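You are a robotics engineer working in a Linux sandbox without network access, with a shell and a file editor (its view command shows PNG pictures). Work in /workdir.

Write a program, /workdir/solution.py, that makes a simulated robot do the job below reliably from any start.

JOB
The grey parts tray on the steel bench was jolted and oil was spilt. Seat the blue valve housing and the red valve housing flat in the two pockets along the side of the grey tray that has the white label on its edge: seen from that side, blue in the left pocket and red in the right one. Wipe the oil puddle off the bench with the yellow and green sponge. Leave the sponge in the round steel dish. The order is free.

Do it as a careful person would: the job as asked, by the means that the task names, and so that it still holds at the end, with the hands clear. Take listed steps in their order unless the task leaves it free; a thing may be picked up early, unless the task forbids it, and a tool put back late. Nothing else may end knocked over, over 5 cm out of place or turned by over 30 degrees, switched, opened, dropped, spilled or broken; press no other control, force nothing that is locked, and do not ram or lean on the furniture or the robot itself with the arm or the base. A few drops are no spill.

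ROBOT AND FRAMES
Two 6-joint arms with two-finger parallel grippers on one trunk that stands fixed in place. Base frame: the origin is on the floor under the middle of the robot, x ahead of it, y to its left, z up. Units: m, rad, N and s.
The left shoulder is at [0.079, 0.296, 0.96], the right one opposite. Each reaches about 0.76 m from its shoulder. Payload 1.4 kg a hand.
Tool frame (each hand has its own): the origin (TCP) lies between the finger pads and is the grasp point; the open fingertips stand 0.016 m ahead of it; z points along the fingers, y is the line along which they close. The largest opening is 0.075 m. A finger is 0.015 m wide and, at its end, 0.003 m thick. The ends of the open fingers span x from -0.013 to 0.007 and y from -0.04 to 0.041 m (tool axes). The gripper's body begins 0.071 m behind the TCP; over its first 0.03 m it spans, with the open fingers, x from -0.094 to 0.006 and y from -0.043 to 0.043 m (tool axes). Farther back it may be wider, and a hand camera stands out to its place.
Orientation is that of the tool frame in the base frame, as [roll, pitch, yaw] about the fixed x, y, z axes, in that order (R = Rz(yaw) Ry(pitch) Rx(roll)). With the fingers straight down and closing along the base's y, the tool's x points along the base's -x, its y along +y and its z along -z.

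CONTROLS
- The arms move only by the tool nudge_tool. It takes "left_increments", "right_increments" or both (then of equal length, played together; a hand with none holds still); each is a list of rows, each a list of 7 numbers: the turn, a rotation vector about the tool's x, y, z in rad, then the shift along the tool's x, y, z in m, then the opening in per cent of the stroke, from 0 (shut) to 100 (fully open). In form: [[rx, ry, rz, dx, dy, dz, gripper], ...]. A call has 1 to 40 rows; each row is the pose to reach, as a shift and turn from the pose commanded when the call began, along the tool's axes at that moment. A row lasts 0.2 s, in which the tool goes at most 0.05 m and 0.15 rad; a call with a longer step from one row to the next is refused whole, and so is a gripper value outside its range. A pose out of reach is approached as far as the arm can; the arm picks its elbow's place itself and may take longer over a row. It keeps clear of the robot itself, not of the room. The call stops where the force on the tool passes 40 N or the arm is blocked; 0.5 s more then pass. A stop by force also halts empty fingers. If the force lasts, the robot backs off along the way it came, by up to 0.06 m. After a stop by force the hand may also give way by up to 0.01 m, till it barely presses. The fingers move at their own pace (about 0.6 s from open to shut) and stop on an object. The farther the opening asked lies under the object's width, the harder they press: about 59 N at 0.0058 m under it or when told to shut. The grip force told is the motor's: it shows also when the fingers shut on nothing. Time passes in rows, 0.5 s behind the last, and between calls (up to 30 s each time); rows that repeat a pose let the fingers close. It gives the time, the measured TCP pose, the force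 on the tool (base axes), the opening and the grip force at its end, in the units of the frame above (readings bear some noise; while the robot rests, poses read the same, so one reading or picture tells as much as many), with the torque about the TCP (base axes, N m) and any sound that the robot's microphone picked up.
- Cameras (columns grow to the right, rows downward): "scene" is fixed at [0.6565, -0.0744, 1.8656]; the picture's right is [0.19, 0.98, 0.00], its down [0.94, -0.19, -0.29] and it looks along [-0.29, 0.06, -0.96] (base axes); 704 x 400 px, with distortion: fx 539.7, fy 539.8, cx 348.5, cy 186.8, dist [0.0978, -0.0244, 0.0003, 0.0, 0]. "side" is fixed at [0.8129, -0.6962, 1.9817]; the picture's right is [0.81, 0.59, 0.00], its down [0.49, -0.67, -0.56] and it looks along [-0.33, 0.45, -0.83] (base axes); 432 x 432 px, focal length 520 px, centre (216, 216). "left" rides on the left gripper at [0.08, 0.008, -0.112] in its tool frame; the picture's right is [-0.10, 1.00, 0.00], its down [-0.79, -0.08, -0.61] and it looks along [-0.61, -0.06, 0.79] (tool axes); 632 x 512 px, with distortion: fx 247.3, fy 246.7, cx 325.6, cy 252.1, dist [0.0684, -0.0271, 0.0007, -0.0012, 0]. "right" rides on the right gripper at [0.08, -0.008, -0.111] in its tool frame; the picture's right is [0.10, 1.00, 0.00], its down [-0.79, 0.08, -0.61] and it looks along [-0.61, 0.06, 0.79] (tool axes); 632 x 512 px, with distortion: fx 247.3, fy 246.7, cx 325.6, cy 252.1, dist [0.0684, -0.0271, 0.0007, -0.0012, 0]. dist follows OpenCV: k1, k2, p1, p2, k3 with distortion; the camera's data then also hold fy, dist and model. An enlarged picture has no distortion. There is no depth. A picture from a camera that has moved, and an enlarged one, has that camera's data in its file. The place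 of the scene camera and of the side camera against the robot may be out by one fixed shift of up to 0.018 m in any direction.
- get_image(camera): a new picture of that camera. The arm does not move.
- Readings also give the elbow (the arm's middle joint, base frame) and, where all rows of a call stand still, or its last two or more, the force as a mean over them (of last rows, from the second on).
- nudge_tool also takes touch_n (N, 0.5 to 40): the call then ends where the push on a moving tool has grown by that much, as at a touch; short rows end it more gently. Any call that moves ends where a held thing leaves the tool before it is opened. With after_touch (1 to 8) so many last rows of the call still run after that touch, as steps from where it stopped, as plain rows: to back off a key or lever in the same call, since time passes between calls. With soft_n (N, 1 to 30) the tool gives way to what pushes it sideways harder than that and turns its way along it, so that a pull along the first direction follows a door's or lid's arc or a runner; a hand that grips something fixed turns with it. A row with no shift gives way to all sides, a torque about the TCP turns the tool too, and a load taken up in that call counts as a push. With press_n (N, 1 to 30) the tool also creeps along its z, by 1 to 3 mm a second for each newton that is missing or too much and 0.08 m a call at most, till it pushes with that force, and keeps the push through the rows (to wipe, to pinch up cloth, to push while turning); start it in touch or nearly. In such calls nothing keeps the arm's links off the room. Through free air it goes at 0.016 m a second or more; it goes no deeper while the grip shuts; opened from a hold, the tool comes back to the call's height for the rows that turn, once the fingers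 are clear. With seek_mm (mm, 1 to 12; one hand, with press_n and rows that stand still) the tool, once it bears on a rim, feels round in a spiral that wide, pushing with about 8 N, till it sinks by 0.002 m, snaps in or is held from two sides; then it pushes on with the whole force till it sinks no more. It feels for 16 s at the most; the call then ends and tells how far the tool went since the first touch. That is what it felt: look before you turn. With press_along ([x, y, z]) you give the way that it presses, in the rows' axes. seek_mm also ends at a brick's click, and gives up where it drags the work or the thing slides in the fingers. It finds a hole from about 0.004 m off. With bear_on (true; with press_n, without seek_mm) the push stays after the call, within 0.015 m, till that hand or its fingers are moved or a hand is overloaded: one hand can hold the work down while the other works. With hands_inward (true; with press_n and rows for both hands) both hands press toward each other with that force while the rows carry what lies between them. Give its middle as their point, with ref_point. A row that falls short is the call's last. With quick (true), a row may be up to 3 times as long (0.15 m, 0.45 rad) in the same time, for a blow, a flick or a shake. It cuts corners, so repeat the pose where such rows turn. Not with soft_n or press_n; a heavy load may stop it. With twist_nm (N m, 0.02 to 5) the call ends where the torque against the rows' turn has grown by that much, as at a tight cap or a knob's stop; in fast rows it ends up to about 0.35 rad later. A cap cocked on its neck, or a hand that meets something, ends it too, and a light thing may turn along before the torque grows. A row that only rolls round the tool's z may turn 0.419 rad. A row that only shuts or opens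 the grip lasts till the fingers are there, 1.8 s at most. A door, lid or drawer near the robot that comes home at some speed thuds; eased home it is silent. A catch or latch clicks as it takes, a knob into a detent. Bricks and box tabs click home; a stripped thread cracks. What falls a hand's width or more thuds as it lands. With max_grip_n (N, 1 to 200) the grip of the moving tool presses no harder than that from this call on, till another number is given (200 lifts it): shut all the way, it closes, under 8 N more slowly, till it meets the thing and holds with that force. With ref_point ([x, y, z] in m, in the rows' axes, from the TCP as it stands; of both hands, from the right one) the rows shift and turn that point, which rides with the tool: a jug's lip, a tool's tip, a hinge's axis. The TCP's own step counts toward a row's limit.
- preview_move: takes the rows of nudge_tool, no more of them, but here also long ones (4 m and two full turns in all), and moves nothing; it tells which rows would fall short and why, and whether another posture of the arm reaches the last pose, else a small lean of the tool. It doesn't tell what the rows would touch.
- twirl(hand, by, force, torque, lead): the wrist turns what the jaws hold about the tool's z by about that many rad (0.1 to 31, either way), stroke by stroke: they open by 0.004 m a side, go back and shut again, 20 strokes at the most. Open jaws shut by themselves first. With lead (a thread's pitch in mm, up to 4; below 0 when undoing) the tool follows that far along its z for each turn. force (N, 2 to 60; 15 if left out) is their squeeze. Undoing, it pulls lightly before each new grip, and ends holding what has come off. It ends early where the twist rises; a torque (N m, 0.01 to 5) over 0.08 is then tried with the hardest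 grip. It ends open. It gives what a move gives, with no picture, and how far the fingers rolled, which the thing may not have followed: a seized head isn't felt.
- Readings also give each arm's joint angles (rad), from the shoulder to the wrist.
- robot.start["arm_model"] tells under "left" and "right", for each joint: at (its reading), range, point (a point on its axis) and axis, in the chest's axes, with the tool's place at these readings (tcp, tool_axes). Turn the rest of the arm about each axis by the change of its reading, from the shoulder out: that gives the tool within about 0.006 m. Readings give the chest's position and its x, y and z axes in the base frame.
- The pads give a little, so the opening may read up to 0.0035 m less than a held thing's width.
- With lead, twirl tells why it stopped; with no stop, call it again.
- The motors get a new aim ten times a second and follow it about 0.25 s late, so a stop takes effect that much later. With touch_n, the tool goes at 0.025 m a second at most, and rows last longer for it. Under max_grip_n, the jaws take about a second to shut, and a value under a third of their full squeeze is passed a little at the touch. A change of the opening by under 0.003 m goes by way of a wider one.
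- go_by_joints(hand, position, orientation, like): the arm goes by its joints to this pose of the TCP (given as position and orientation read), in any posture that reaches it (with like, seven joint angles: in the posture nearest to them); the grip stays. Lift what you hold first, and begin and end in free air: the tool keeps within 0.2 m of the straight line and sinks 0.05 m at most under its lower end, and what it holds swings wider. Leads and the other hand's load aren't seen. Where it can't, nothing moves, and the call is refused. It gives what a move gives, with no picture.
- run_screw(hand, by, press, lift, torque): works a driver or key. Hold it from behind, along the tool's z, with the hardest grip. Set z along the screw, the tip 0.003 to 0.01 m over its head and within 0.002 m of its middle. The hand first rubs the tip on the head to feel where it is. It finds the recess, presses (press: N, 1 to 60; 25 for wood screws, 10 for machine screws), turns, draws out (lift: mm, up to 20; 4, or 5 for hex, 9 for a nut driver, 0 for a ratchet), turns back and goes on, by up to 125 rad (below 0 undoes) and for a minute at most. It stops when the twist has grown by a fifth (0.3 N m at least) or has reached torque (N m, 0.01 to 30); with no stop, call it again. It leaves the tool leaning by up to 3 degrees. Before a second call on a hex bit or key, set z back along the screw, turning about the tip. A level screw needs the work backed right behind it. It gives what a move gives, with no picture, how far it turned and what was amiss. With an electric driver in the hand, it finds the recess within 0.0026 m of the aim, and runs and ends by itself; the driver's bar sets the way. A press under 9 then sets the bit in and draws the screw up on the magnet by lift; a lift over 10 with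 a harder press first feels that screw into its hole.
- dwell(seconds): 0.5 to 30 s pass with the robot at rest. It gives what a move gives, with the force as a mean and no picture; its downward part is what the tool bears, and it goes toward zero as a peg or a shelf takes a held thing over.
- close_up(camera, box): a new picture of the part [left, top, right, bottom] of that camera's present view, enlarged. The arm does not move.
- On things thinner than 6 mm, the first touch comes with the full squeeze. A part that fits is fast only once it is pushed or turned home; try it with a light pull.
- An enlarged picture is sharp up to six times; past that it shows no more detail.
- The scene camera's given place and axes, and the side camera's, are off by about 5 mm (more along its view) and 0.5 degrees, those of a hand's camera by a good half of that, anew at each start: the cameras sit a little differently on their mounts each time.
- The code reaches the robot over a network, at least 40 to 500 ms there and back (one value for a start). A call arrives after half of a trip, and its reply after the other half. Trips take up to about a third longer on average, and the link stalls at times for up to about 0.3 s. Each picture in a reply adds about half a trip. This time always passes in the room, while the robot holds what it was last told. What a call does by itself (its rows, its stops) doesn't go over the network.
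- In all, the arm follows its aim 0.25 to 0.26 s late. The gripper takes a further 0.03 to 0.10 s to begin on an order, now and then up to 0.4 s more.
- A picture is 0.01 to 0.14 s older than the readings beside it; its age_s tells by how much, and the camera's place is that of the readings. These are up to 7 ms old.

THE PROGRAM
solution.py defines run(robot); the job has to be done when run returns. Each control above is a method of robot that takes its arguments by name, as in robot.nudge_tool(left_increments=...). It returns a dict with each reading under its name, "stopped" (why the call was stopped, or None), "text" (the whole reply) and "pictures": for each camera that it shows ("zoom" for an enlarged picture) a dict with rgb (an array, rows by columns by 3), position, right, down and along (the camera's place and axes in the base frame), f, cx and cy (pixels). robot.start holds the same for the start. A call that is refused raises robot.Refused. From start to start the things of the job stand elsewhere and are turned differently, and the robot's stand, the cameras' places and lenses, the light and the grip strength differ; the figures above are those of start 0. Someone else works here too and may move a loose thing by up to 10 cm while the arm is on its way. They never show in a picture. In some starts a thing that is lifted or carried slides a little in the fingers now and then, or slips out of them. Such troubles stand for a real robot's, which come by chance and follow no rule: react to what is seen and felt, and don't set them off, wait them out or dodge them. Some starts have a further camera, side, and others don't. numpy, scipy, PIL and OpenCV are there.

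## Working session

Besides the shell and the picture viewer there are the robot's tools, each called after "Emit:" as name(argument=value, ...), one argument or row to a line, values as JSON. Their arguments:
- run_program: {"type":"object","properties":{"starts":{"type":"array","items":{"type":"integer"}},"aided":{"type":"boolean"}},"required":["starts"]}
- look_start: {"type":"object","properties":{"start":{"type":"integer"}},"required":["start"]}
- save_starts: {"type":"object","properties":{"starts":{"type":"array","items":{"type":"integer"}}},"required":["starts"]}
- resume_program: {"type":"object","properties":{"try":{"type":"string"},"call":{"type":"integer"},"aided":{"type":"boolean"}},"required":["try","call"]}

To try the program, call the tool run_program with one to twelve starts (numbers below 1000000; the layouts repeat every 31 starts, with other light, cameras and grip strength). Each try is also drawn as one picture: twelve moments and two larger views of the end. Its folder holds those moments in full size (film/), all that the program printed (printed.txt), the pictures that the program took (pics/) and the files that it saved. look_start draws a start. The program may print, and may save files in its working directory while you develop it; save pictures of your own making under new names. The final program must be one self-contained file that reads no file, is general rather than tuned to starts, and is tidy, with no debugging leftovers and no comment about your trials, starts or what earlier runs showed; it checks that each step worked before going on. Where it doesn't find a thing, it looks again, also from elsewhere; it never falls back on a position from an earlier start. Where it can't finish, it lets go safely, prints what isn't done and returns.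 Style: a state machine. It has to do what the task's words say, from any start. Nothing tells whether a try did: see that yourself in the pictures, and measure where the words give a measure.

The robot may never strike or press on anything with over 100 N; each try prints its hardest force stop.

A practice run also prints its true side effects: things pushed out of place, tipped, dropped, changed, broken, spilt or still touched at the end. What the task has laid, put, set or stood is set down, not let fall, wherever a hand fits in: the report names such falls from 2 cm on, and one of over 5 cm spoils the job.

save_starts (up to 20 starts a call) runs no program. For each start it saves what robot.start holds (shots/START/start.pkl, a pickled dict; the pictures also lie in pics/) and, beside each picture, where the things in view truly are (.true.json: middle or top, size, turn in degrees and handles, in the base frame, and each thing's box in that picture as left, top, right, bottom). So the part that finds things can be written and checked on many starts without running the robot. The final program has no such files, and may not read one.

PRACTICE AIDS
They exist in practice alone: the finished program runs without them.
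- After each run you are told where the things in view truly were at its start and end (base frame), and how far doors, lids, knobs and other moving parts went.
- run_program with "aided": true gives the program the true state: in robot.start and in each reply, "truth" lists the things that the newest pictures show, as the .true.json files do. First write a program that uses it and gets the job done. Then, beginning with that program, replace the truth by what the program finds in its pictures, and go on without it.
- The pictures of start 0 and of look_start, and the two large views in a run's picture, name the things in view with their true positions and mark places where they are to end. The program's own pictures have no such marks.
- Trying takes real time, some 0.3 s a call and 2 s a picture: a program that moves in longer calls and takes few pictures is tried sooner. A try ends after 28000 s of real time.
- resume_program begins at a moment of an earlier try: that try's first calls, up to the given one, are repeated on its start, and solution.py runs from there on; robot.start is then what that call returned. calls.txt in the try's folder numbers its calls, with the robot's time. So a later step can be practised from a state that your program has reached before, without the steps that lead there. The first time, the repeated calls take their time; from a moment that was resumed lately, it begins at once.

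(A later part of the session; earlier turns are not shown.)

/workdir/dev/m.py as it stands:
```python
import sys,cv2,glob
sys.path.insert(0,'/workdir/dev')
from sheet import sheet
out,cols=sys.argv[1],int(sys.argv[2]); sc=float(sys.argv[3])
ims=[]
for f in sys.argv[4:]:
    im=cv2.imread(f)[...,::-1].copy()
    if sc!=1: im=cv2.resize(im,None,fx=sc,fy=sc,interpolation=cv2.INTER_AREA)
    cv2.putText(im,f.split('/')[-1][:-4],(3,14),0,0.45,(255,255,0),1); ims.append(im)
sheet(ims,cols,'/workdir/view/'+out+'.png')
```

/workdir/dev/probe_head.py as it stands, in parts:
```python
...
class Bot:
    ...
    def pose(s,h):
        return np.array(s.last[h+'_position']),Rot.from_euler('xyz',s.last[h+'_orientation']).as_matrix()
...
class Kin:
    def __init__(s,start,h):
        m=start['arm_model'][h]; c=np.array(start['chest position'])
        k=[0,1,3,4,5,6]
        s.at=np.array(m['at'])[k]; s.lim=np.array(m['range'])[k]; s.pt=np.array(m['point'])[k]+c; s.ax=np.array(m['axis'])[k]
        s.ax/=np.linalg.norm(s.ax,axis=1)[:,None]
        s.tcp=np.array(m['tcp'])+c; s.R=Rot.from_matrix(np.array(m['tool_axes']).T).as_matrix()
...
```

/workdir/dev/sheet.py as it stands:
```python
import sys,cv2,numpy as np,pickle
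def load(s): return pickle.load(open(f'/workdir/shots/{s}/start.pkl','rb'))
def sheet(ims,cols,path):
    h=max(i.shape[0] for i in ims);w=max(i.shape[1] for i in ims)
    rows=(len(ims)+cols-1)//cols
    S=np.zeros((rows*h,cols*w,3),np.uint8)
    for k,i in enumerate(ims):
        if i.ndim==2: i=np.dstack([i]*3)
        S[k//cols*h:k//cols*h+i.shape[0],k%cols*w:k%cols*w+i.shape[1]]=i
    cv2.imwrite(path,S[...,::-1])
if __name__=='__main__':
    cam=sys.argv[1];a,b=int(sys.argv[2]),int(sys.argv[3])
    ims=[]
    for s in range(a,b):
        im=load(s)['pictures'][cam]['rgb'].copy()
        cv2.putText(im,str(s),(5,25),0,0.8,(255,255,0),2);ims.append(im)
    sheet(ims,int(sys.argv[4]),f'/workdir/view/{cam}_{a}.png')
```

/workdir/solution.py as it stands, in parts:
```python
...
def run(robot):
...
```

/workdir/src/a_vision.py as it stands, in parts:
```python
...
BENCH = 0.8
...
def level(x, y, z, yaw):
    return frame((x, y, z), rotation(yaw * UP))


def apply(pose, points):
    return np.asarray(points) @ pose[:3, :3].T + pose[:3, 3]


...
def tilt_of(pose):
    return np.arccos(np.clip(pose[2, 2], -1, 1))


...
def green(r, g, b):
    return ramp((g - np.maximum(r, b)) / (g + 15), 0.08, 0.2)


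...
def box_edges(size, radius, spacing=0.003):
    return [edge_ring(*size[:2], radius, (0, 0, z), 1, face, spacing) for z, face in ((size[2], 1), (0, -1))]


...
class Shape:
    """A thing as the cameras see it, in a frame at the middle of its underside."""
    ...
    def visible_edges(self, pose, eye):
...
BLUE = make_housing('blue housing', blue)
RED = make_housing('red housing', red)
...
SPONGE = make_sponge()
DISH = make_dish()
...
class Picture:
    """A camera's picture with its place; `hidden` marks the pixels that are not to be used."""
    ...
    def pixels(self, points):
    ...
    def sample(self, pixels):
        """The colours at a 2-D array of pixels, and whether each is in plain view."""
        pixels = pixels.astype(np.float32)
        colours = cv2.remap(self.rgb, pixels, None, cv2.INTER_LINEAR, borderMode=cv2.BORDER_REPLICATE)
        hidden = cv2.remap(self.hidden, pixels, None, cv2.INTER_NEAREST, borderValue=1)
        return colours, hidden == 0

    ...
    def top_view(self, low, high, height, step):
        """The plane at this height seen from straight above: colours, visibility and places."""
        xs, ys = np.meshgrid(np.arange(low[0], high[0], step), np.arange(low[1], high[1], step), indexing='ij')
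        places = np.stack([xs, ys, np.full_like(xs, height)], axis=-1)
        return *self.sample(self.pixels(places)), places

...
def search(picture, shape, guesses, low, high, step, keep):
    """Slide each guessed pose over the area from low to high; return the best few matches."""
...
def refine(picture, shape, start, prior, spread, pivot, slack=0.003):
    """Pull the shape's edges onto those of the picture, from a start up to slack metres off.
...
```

View /workdir/start0/pics/000_scene.png

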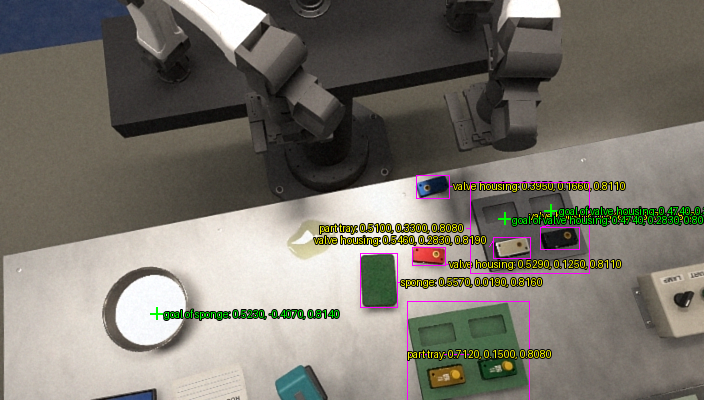

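```bash
cd /workdir; ls runs/004_start0 runs/004_start0/pics runs/005_start7/pics runs/006_start0 runs/006_start0/pics; python3 - <<'E'
import pickle
for f in ('004_start0','005_start7'):
    L=pickle.load(open(f'runs/{f}/log.pkl','rb'))
    print(f,[ (i,t) for i,(t,r) in enumerate(L)])
import json
print(open('shots/0/pics/000_scene.true.json').read()[:3500])
E
```

```text
runs/004_start0:
calls.txt
film
film.png
log.pkl
pics
printed.txt
solution.py

runs/004_start0/pics:
000_left.json
000_left.png
000_right.json
000_right.png
000_scene.json
000_scene.png
000_side.json
000_side.png
004_scene.json
004_scene.png
009_left.json
009_left.png
010_zoom.json
010_zoom.png
013_left.json
013_left.png
014_zoom.json
014_zoom.png
017_left.json
017_left.png
018_zoom.json
018_zoom.png
020_left.json
020_left.png
021_zoom.json
021_zoom.png
026_left.json
026_left.png
029_left.json
029_left.png
030_zoom.json
030_zoom.png
033_left.json
033_left.png
036_left.json
036_left.png
041_left.json
041_left.png

runs/005_start7/pics:
000_left.json
000_left.png
000_right.json
000_right.png
000_scene.json
000_scene.png
000_side.json
000_side.png
004_scene.json
004_scene.png
010_right.json
010_right.png
011_zoom.json
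011_zoom.png
014_right.json
014_right.png
017_right.json
017_right.png
019_right.json
019_right.png
021_right.json
021_right.png
028_right.json
028_right.png
031_right.json
031_right.png
034_zoom.json
034_zoom.png
037_right.json
037_right.png
039_right.json
039_right.png
041_right.json
041_right.png
045_right.json
045_right.png

runs/006_start0:
calls.txt
film
film.png
log.pkl
pics
printed.txt
solution.py

runs/006_start0/pics:
000_left.json
000_left.png
000_right.json
000_right.png
000_scene.json
000_scene.png
000_side.json
000_side.png
004_start0 [(0, 'start'), (1, 'move'), (2, 'move'), (3, 'parked'), (4, 'move'), (5, 'move'), (6, 'move'), (7, 'hover_first'), (8, 'hover_first_z'), (9, 'move'), (10, 'move'), (11, 'at_first'), (12, 'at_first_z'), (13, 'move'), (14, 'shut_first'), (15, 'shut_first_z'), (16, 'move'), (17, 'held_first'), (18, 'held_first_z'), (19, 'move'), (20, 'move'), (21, 'move'), (22, 'over_first'), (23, 'move'), (24, 'move'), (25, 'over_first'), (26, 'over_z'), (27, 'move'), (28, 'down_first'), (29, 'move'), (30, 'move'), (31, 'after_first'), (32, 'move'), (33, 'move'), (34, 'move'), (35, 'hover_second')]
005_start7 [(0, 'start'), (1, 'move'), (2, 'move'), (3, 'parked'), (4, 'move'), (5, 'move'), (6, 'move'), (7, 'move'), (8, 'hover'), (9, 'hover_z'), (10, 'move'), (11, 'move'), (12, 'at'), (13, 'move'), (14, 'shut'), (15, 'move'), (16, 'held'), (17, 'move'), (18, 'over'), (19, 'move'), (20, 'move'), (21, 'move'), (22, 'move'), (23, 'move'), (24, 'pressed'), (25, 'wipe'), (26, 'wiped'), (27, 'move'), (28, 'move'), (29, 'after1'), (30, 'move'), (31, 'overdish'), (32, 'move'), (33, 'overdish'), (34, 'move'), (35, 'indish'), (36, 'move'), (37, 'move'), (38, 'done')]
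{"time_s": 0.0, "things": [{"name": "valve housing", "centre": [0.395, 0.166, 0.811], "size": [0.06, 0.028, 0.022], "yaw": 96.0, "tilt": 0, "foot_top_z": [0.8, 0.822], "box": [416, 175, 449, 198]}, {"name": "grey tray first pocket", "top": [0.474, 0.377, 0.808], "size": [0.066, 0.034], "yaw": -90.0}, {"name": "valve housing", "centre": [0.529, 0.125, 0.811], "size": [0.06, 0.028, 0.022], "yaw": -106.0, "tilt": 0, "foot_top_z": [0.8, 0.822], "box": [412, 247, 445, 265]}, {"name": "grey tray second pocket", "top": [0.474, 0.283, 0.808], "size": [0.066, 0.034], "yaw": -90.0}, {"name": "sponge", "centre": [0.557, 0.019, 0.816], "corners": [[0.606, 0.042, 0.803], [0.517, 0.055, 0.817], [0.508, -0.004, 0.803], [0.597, -0.017, 0.803]], "top_z": 0.832, "box": [360, 253, 397, 307]}, {"name": "screw dish", "top": [0.523, -0.407, 0.814], "size": [0.094, 0.094], "yaw": -76.0}, {"name": "part tray", "centre": [0.51, 0.33, 0.808], "size": [0.19, 0.144, 0.016], "yaw": -90.0, "tilt": 0, "foot_top_z": [0.8, 0.816], "box": [470, 182, 589, 273]}, {"name": "valve housing", "centre": [0.546, 0.283, 0.819], "size": [0.06, 0.028, 0.022], "yaw": -90.0, "tilt": 0, "foot_top_z": [0.808, 0.83], "box": [493, 237, 530, 258]}, {"name": "valve housing", "centre": [0.546, 0.377, 0.819], "size": [0.06, 0.028, 0.021], "yaw": -90.0, "tilt": 0, "foot_top_z": [0.808, 0.829], "box": [540, 227, 579, 249]}, {"name": "part tray", "centre": [0.712, 0.15, 0.808], "size": [0.19, 0.144, 0.016], "yaw": -92.0, "tilt": 0, "foot_top_z": [0.8, 0.816], "box": [407, 301, 529, 403]}]}
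```

```bash
cd /workdir; P=runs/004_start0/pics; python3 dev/m.py a 3 1 $P/009_left.png $P/010_zoom.png $P/013_left.png $P/020_left.png $P/029_left.png $P/030_zoom.png; P=runs/005_start7/pics; python3 dev/m.py b 3 1 $P/010_right.png $P/011_zoom.png $P/019_right.png $P/021_right.png $P/037_right.png $P/045_right.png
```

```text
(no output)
```

View /workdir/view/a.png

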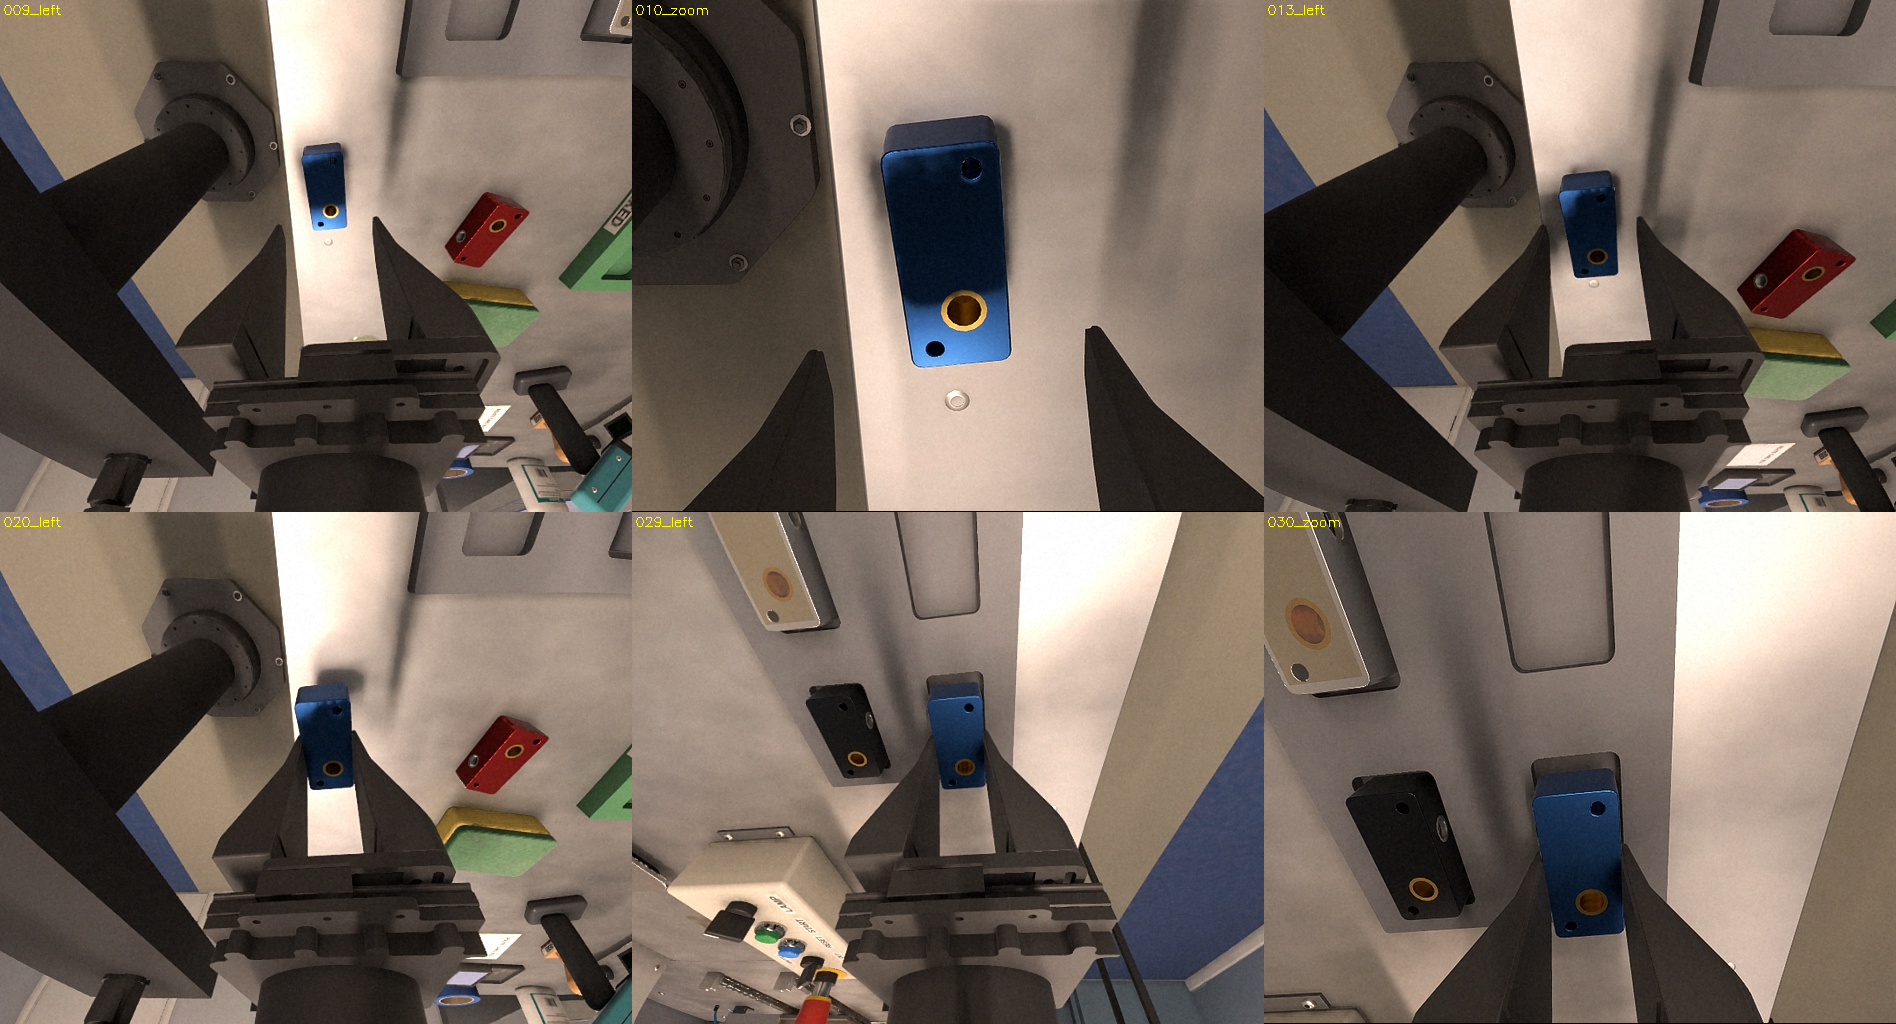

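View /workdir/view/b.png

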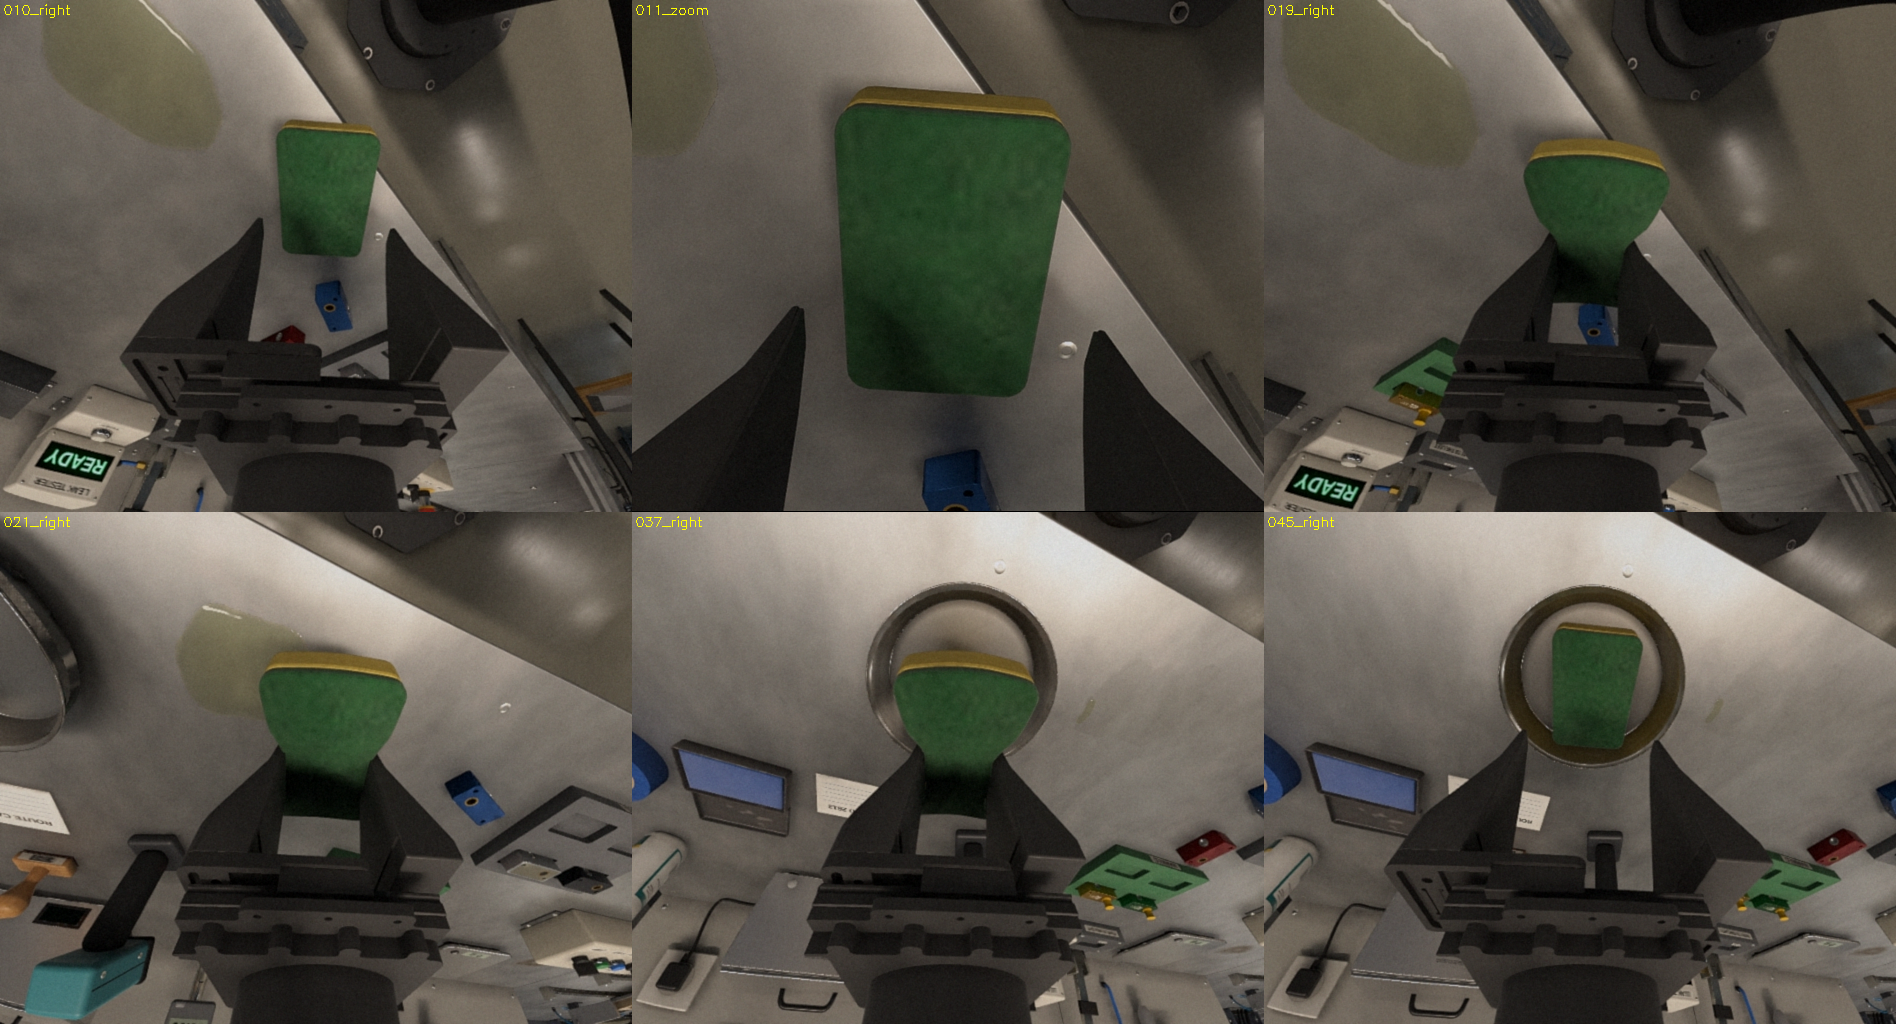

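```bash
cd /workdir; cat > dev/t_meas.py <<'E'
import sys,time,pickle; sys.path[:0]=['/workdir/dev','/workdir/src']
from a_vision import *
from sheet import load,sheet; from t_scene import tr
np.set_printoptions(precision=4,suppress=True,linewidth=200)
out=[];ims=[]
for s in range(40):
    p=Picture(load(s)['pictures']['scene']); c=np.array(tr(s)[SPONGE])
    v,seen,pl=p.top_view(c[:2]-0.08,c[:2]+0.08,0.832,0.0005)
    r,g,b=v.transpose(2,0,1)
    m=(green(r,g,b)>0.5).astype(np.uint8)
    n,lab,st,cen=cv2.connectedComponentsWithStats(m)
    k=lab[160,160]
    if k==0: continue
    rect=cv2.minAreaRect(np.argwhere(lab==k).astype(np.float32))
    out.append(sorted(rect[1]))
    if s<12: ims.append(np.clip(v,0,255).astype(np.uint8))
print(np.median(out,axis=0)*0.5,np.std(out,axis=0)*.5)
sheet(ims,6,'/workdir/view/a.png')
def draw(p,shape,pose,col=(255,0,255)):
    im=np.clip(p.rgb,0,255).astype(np.uint8).copy()
    for u in p.pixels(shape.visible_edges(pose,p.eye)[0]): cv2.circle(im,tuple(np.round(u*16).astype(int).tolist()),16,col,-1,cv2.LINE_AA,4)
    return im
ims=[]
for run in('005_start7','005_start4'):
    L=dict(pickle.load(open(f'runs/{run}/log.pkl','rb'))); s=int(run.split('start')[1])
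    p=Picture(L['hover_z']['pictures']['zoom']); c=np.array(tr(s)[SPONGE])
    G=[level(*c[:2],BENCH,y) for y in SPONGE.yaws]
    C=search(p,SPONGE,G,c[:2]-.04,c[:2]+.04,0.002,3)
    f=max((refine(p,SPONGE,c_,c_,np.array([.05,.05,.1,.01,.01,.01]),p.eye,0.005) for c_ in C),key=lambda f:f.score)
    print(f.support,f.colour,f.pose[:3,3]-c); ims.append(draw(p,SPONGE,f.pose))
    for size in((.09,.06),(.096,.066),(.093,.063)):
      for rad in(.006,.008,.010,.012):
        sh=Shape('s',(*size,.032),np.concatenate(box_edges((*size,.032),rad)),green,SPONGE.yaws)
        g=refine(p,sh,f.pose,f.pose,np.array([.05,.05,.1,.01,.01,.01]),f.pose[:3,3],0.005); print(size,rad,round(g.support,2),g.pose[:3,3]-c,np.degrees(tilt_of(g.pose)).round(1))
sheet(ims,2,'/workdir/view/b.png')
E
python3 dev/t_meas.py
```

```text
[63.8462 93.8021] [1.1641 1.4113]
0.8452371960208128 1.0 [-0.0031 -0.0046 -0.0054]
(0.09, 0.06) 0.006 0.82 [-0.004  -0.0058 -0.0028] 2.2
(0.09, 0.06) 0.008 0.84 [-0.0039 -0.0057 -0.0029] 2.1
(0.09, 0.06) 0.01 0.78 [-0.004  -0.0057 -0.0028] 2.2
(0.09, 0.06) 0.012 0.75 [-0.004  -0.0058 -0.0028] 2.1
(0.096, 0.066) 0.006 0.87 [ 0.0013  0.0003 -0.0175] 1.2
(0.096, 0.066) 0.008 0.81 [ 0.0005  0.0003 -0.0169] 2.6
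(0.096, 0.066) 0.01 0.9 [ 0.0012  0.0002 -0.0173] 1.2
(0.096, 0.066) 0.012 0.85 [ 0.0013  0.0003 -0.0174] 1.2
(0.093, 0.063) 0.006 0.83 [-0.0014 -0.0027 -0.0102] 1.0
(0.093, 0.063) 0.008 0.86 [-0.0013 -0.0025 -0.0103] 1.0
(0.093, 0.063) 0.01 0.82 [-0.0014 -0.0025 -0.0102] 1.1
(0.093, 0.063) 0.012 0.79 [-0.0013 -0.0027 -0.0102] 0.8
0.7929221069665295 0.9615384601056576 [-0.0078  0.0035 -0.0057]
(0.09, 0.06) 0.006 0.77 [-0.0092  0.0022 -0.0037] 3.4
(0.09, 0.06) 0.008 0.79 [-0.0092  0.0023 -0.0037] 3.5
(0.09, 0.06) 0.01 0.78 [-0.0093  0.0022 -0.0035] 3.4
(0.09, 0.06) 0.012 0.73 [-0.0093  0.0022 -0.0036] 3.4
(0.096, 0.066) 0.006 0.7 [-0.0004  0.0096 -0.0158] 4.6
(0.096, 0.066) 0.008 0.74 [-0.0004  0.0098 -0.0159] 4.8
(0.096, 0.066) 0.01 0.76 [-0.0008  0.01   -0.0157] 5.0
(0.096, 0.066) 0.012 0.71 [-0.0006  0.0102 -0.0159] 5.2
(0.093, 0.063) 0.006 0.74 [-0.0047  0.0061 -0.0099] 4.0
(0.093, 0.063) 0.008 0.78 [-0.0048  0.0062 -0.0099] 4.2
(0.093, 0.063) 0.01 0.78 [-0.0049  0.006  -0.0097] 4.2
(0.093, 0.063) 0.012 0.72 [-0.0049  0.0061 -0.0097] 4.2
```

View /workdir/view/b.png

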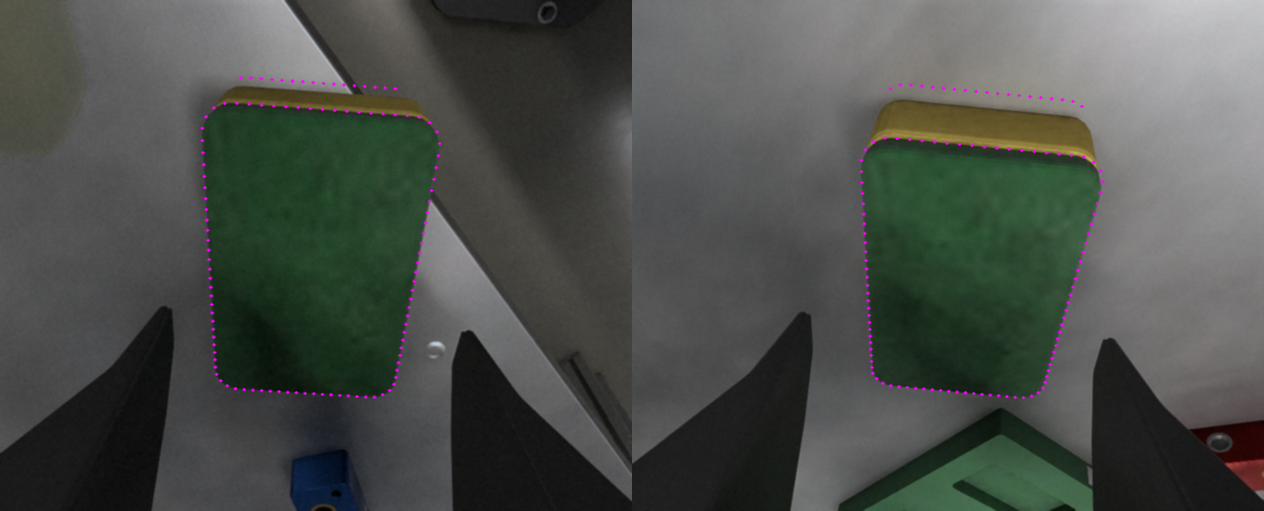

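```bash
cd /workdir; cat > dev/t_meas2.py <<'E'
import sys,time,pickle; sys.path[:0]=['/workdir/dev','/workdir/src']
from a_vision import *
from sheet import load,sheet; from t_scene import tr
np.set_printoptions(precision=4,suppress=True,linewidth=200)
def draw(p,shape,pose,col=(255,0,255)):
    im=np.clip(p.rgb,0,255).astype(np.uint8).copy()
    for u in p.pixels(shape.visible_edges(pose,p.eye)[0]): cv2.circle(im,tuple(np.round(u*16).astype(int).tolist()),16,col,-1,cv2.LINE_AA,4)
    return im
def rect(p,pose,z,half,step):
    xs,ys=np.meshgrid(np.arange(-half[0],half[0],step),np.arange(-half[1],half[1],step))
    P=apply(pose,np.stack([xs,ys,np.full_like(xs,z)],-1)); return np.clip(p.sample(p.pixels(P))[0],0,255).astype(np.uint8)
if __name__=='__main__':
  ims=[]
  for run,sh in(('004_start0',BLUE),('004_start8',RED)):
    L=pickle.load(open(f'runs/{run}/log.pkl','rb')); s=int(run.split('start')[1]); L=dict(L)
    k=[k for k in L if k.startswith('at_') and k.endswith('_z')][0]
    p=Picture(L[k]['pictures']['zoom']); c=np.array(tr(s)[sh])
    G=[level(*c[:2],BENCH,y) for y in sh.yaws]
    C=search(p,sh,G,c[:2]-.04,c[:2]+.04,0.001,4)
    f=max((refine(p,sh,c_,c_,np.array([.05,.05,.1,.01,.01,.01]),c_[:3,3],0.003) for c_ in C),key=lambda f:f.score)
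    print(f.support,f.colour,f.pose[:3,3]-c,np.degrees(tilt_of(f.pose))); ims.append(draw(p,sh,f.pose))
    ims.append(rect(p,f.pose,0.022,(.0316,.0256),0.0001))
  L=dict(pickle.load(open(f'runs/005_start7/log.pkl','rb')))
  p=Picture(L['done']['pictures']['right']); c=np.array(tr(7)[DISH])
  C=search(p,DISH,[level(*c[:2],BENCH,0)],c[:2]-.04,c[:2]+.04,0.002,1)[0]
  f=refine(p,DISH,C,C,np.array([.05,.05,.01,.01,.01,.01]),C[:3,3],0.005);print(f.support,f.pose[:3,3]-c)
  im=draw(p,DISH,f.pose); ims.append(cv2.resize(im[50:290,180:476],(632,512),interpolation=cv2.INTER_CUBIC))
  ims.append(rect(p,f.pose,0.014,(.0948,.0768),0.0003))
  sheet(ims,2,'/workdir/view/b.png')
E
python3 dev/t_meas2.py
```

```text
0.9763625151198955 0.8999999761581421 [ 0.0012  0.0009 -0.0101] 0.8732955103316169
0.0 0.0 [-0.04  -0.04  -0.011] 0.0
0.7481752952372853 [-0.0043  0.0026 -0.0162]
```

View /workdir/view/b.png

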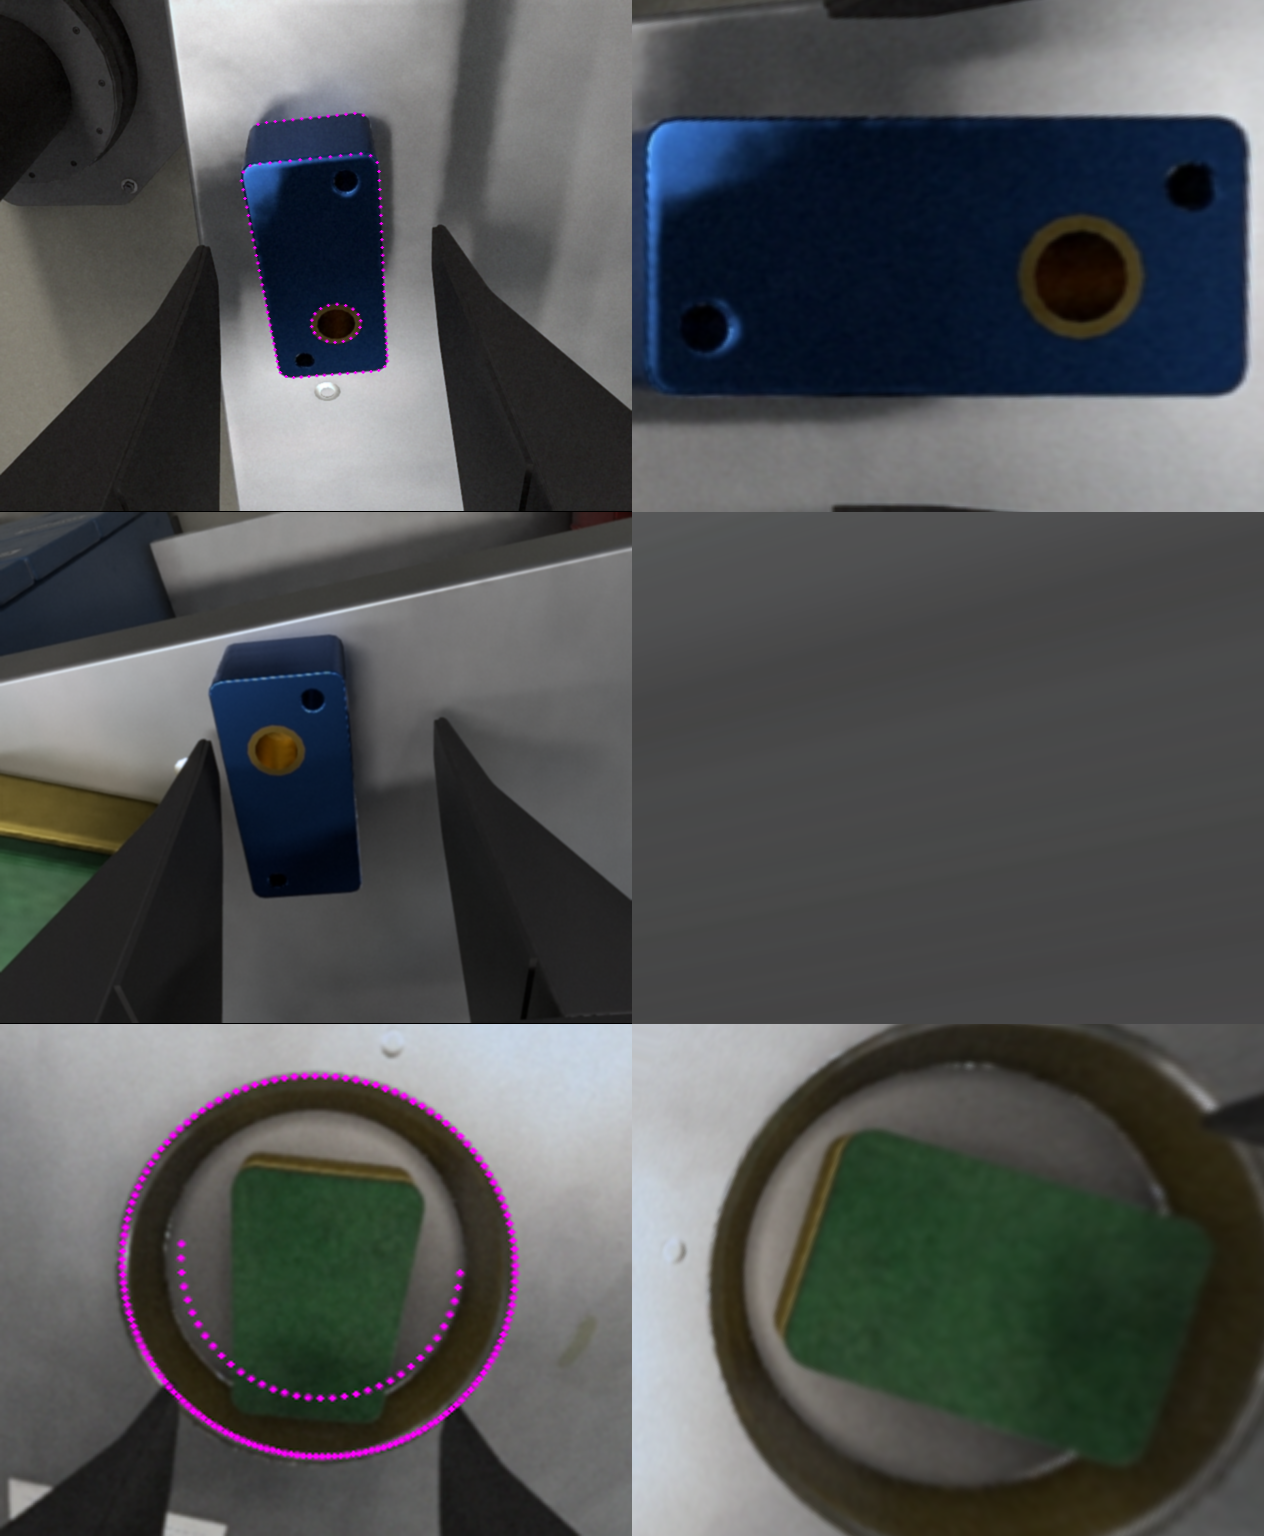

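```bash
cd /workdir; cat > dev/t_pud.py <<'E'
import sys,time,pickle; sys.path[:0]=['/workdir/dev','/workdir/src']
from a_vision import *
from sheet import load,sheet; from t_scene import tr
ims=[]
for s in range(40):
    p=Picture(load(s)['pictures']['scene'])
    v,seen,pl=p.top_view((0.28,-0.34),(0.58,0.04),0.8,0.00125)
    im=np.clip(v,0,255).astype(np.uint8).copy(); cv2.putText(im,str(s),(3,14),0,0.5,(255,255,0),1); ims.append(im)
sheet(ims,6,'/workdir/view/a.png')
d=load(0); print(d['arm_model']['left']['range'],d['arm_model']['right']['range'],d['arm_model']['left']['at']); print(d['arm_model']['left'])
E
python3 dev/t_pud.py
```

```text
[[-2.58309, 3.01942], [-1.53589, 2.05949], [0.0, 0.0], [0.03491, 3.05433], [-1.53589, 1.53589], [0.03491, 3.10669], [-2.05949, 2.05949]] [[-2.58309, 3.01942], [-1.53589, 2.05949], [0.0, 0.0], [0.03491, 3.05433], [-1.53589, 1.53589], [0.03491, 3.10669], [-2.05949, 2.05949]] [0.2255, 0.15568, 0.0, 1.58179, 1.40534, 1.56923, 0.22515]
{'at': [0.2255, 0.15568, 0.0, 1.58179, 1.40534, 1.56923, 0.22515], 'range': [[-2.58309, 3.01942], [-1.53589, 2.05949], [0.0, 0.0], [0.03491, 3.05433], [-1.53589, 1.53589], [0.03491, 3.10669], [-2.05949, 2.05949]], 'point': [[0.06, 0.3, -0.0409], [0.0795, 0.2955, 0.0], [0.0795, 0.2955, 0.0], [0.1194, 0.2864, 0.2608], [0.3646, 0.2301, 0.2793], [0.403, 0.2213, 0.2053], [0.3645, 0.2301, 0.17]], 'axis': [[0.0, 0.0, -1.0], [0.2236, 0.9747, 0.0], [0.0, 0.0, 0.0], [0.2236, 0.9747, 0.0], [0.2236, 0.9747, 0.0], [0.9747, -0.2236, -0.0011], [0.0014, 0.0013, 1.0]], 'slides': [False, False, False, False, False, False, False], 'tcp': [0.3203, 0.2299, 0.0391], 'tool_axes': [[-1.0, 0.0003, 0.0014], [0.0003, 1.0, -0.0013], [-0.0014, -0.0013, -1.0]]}
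```

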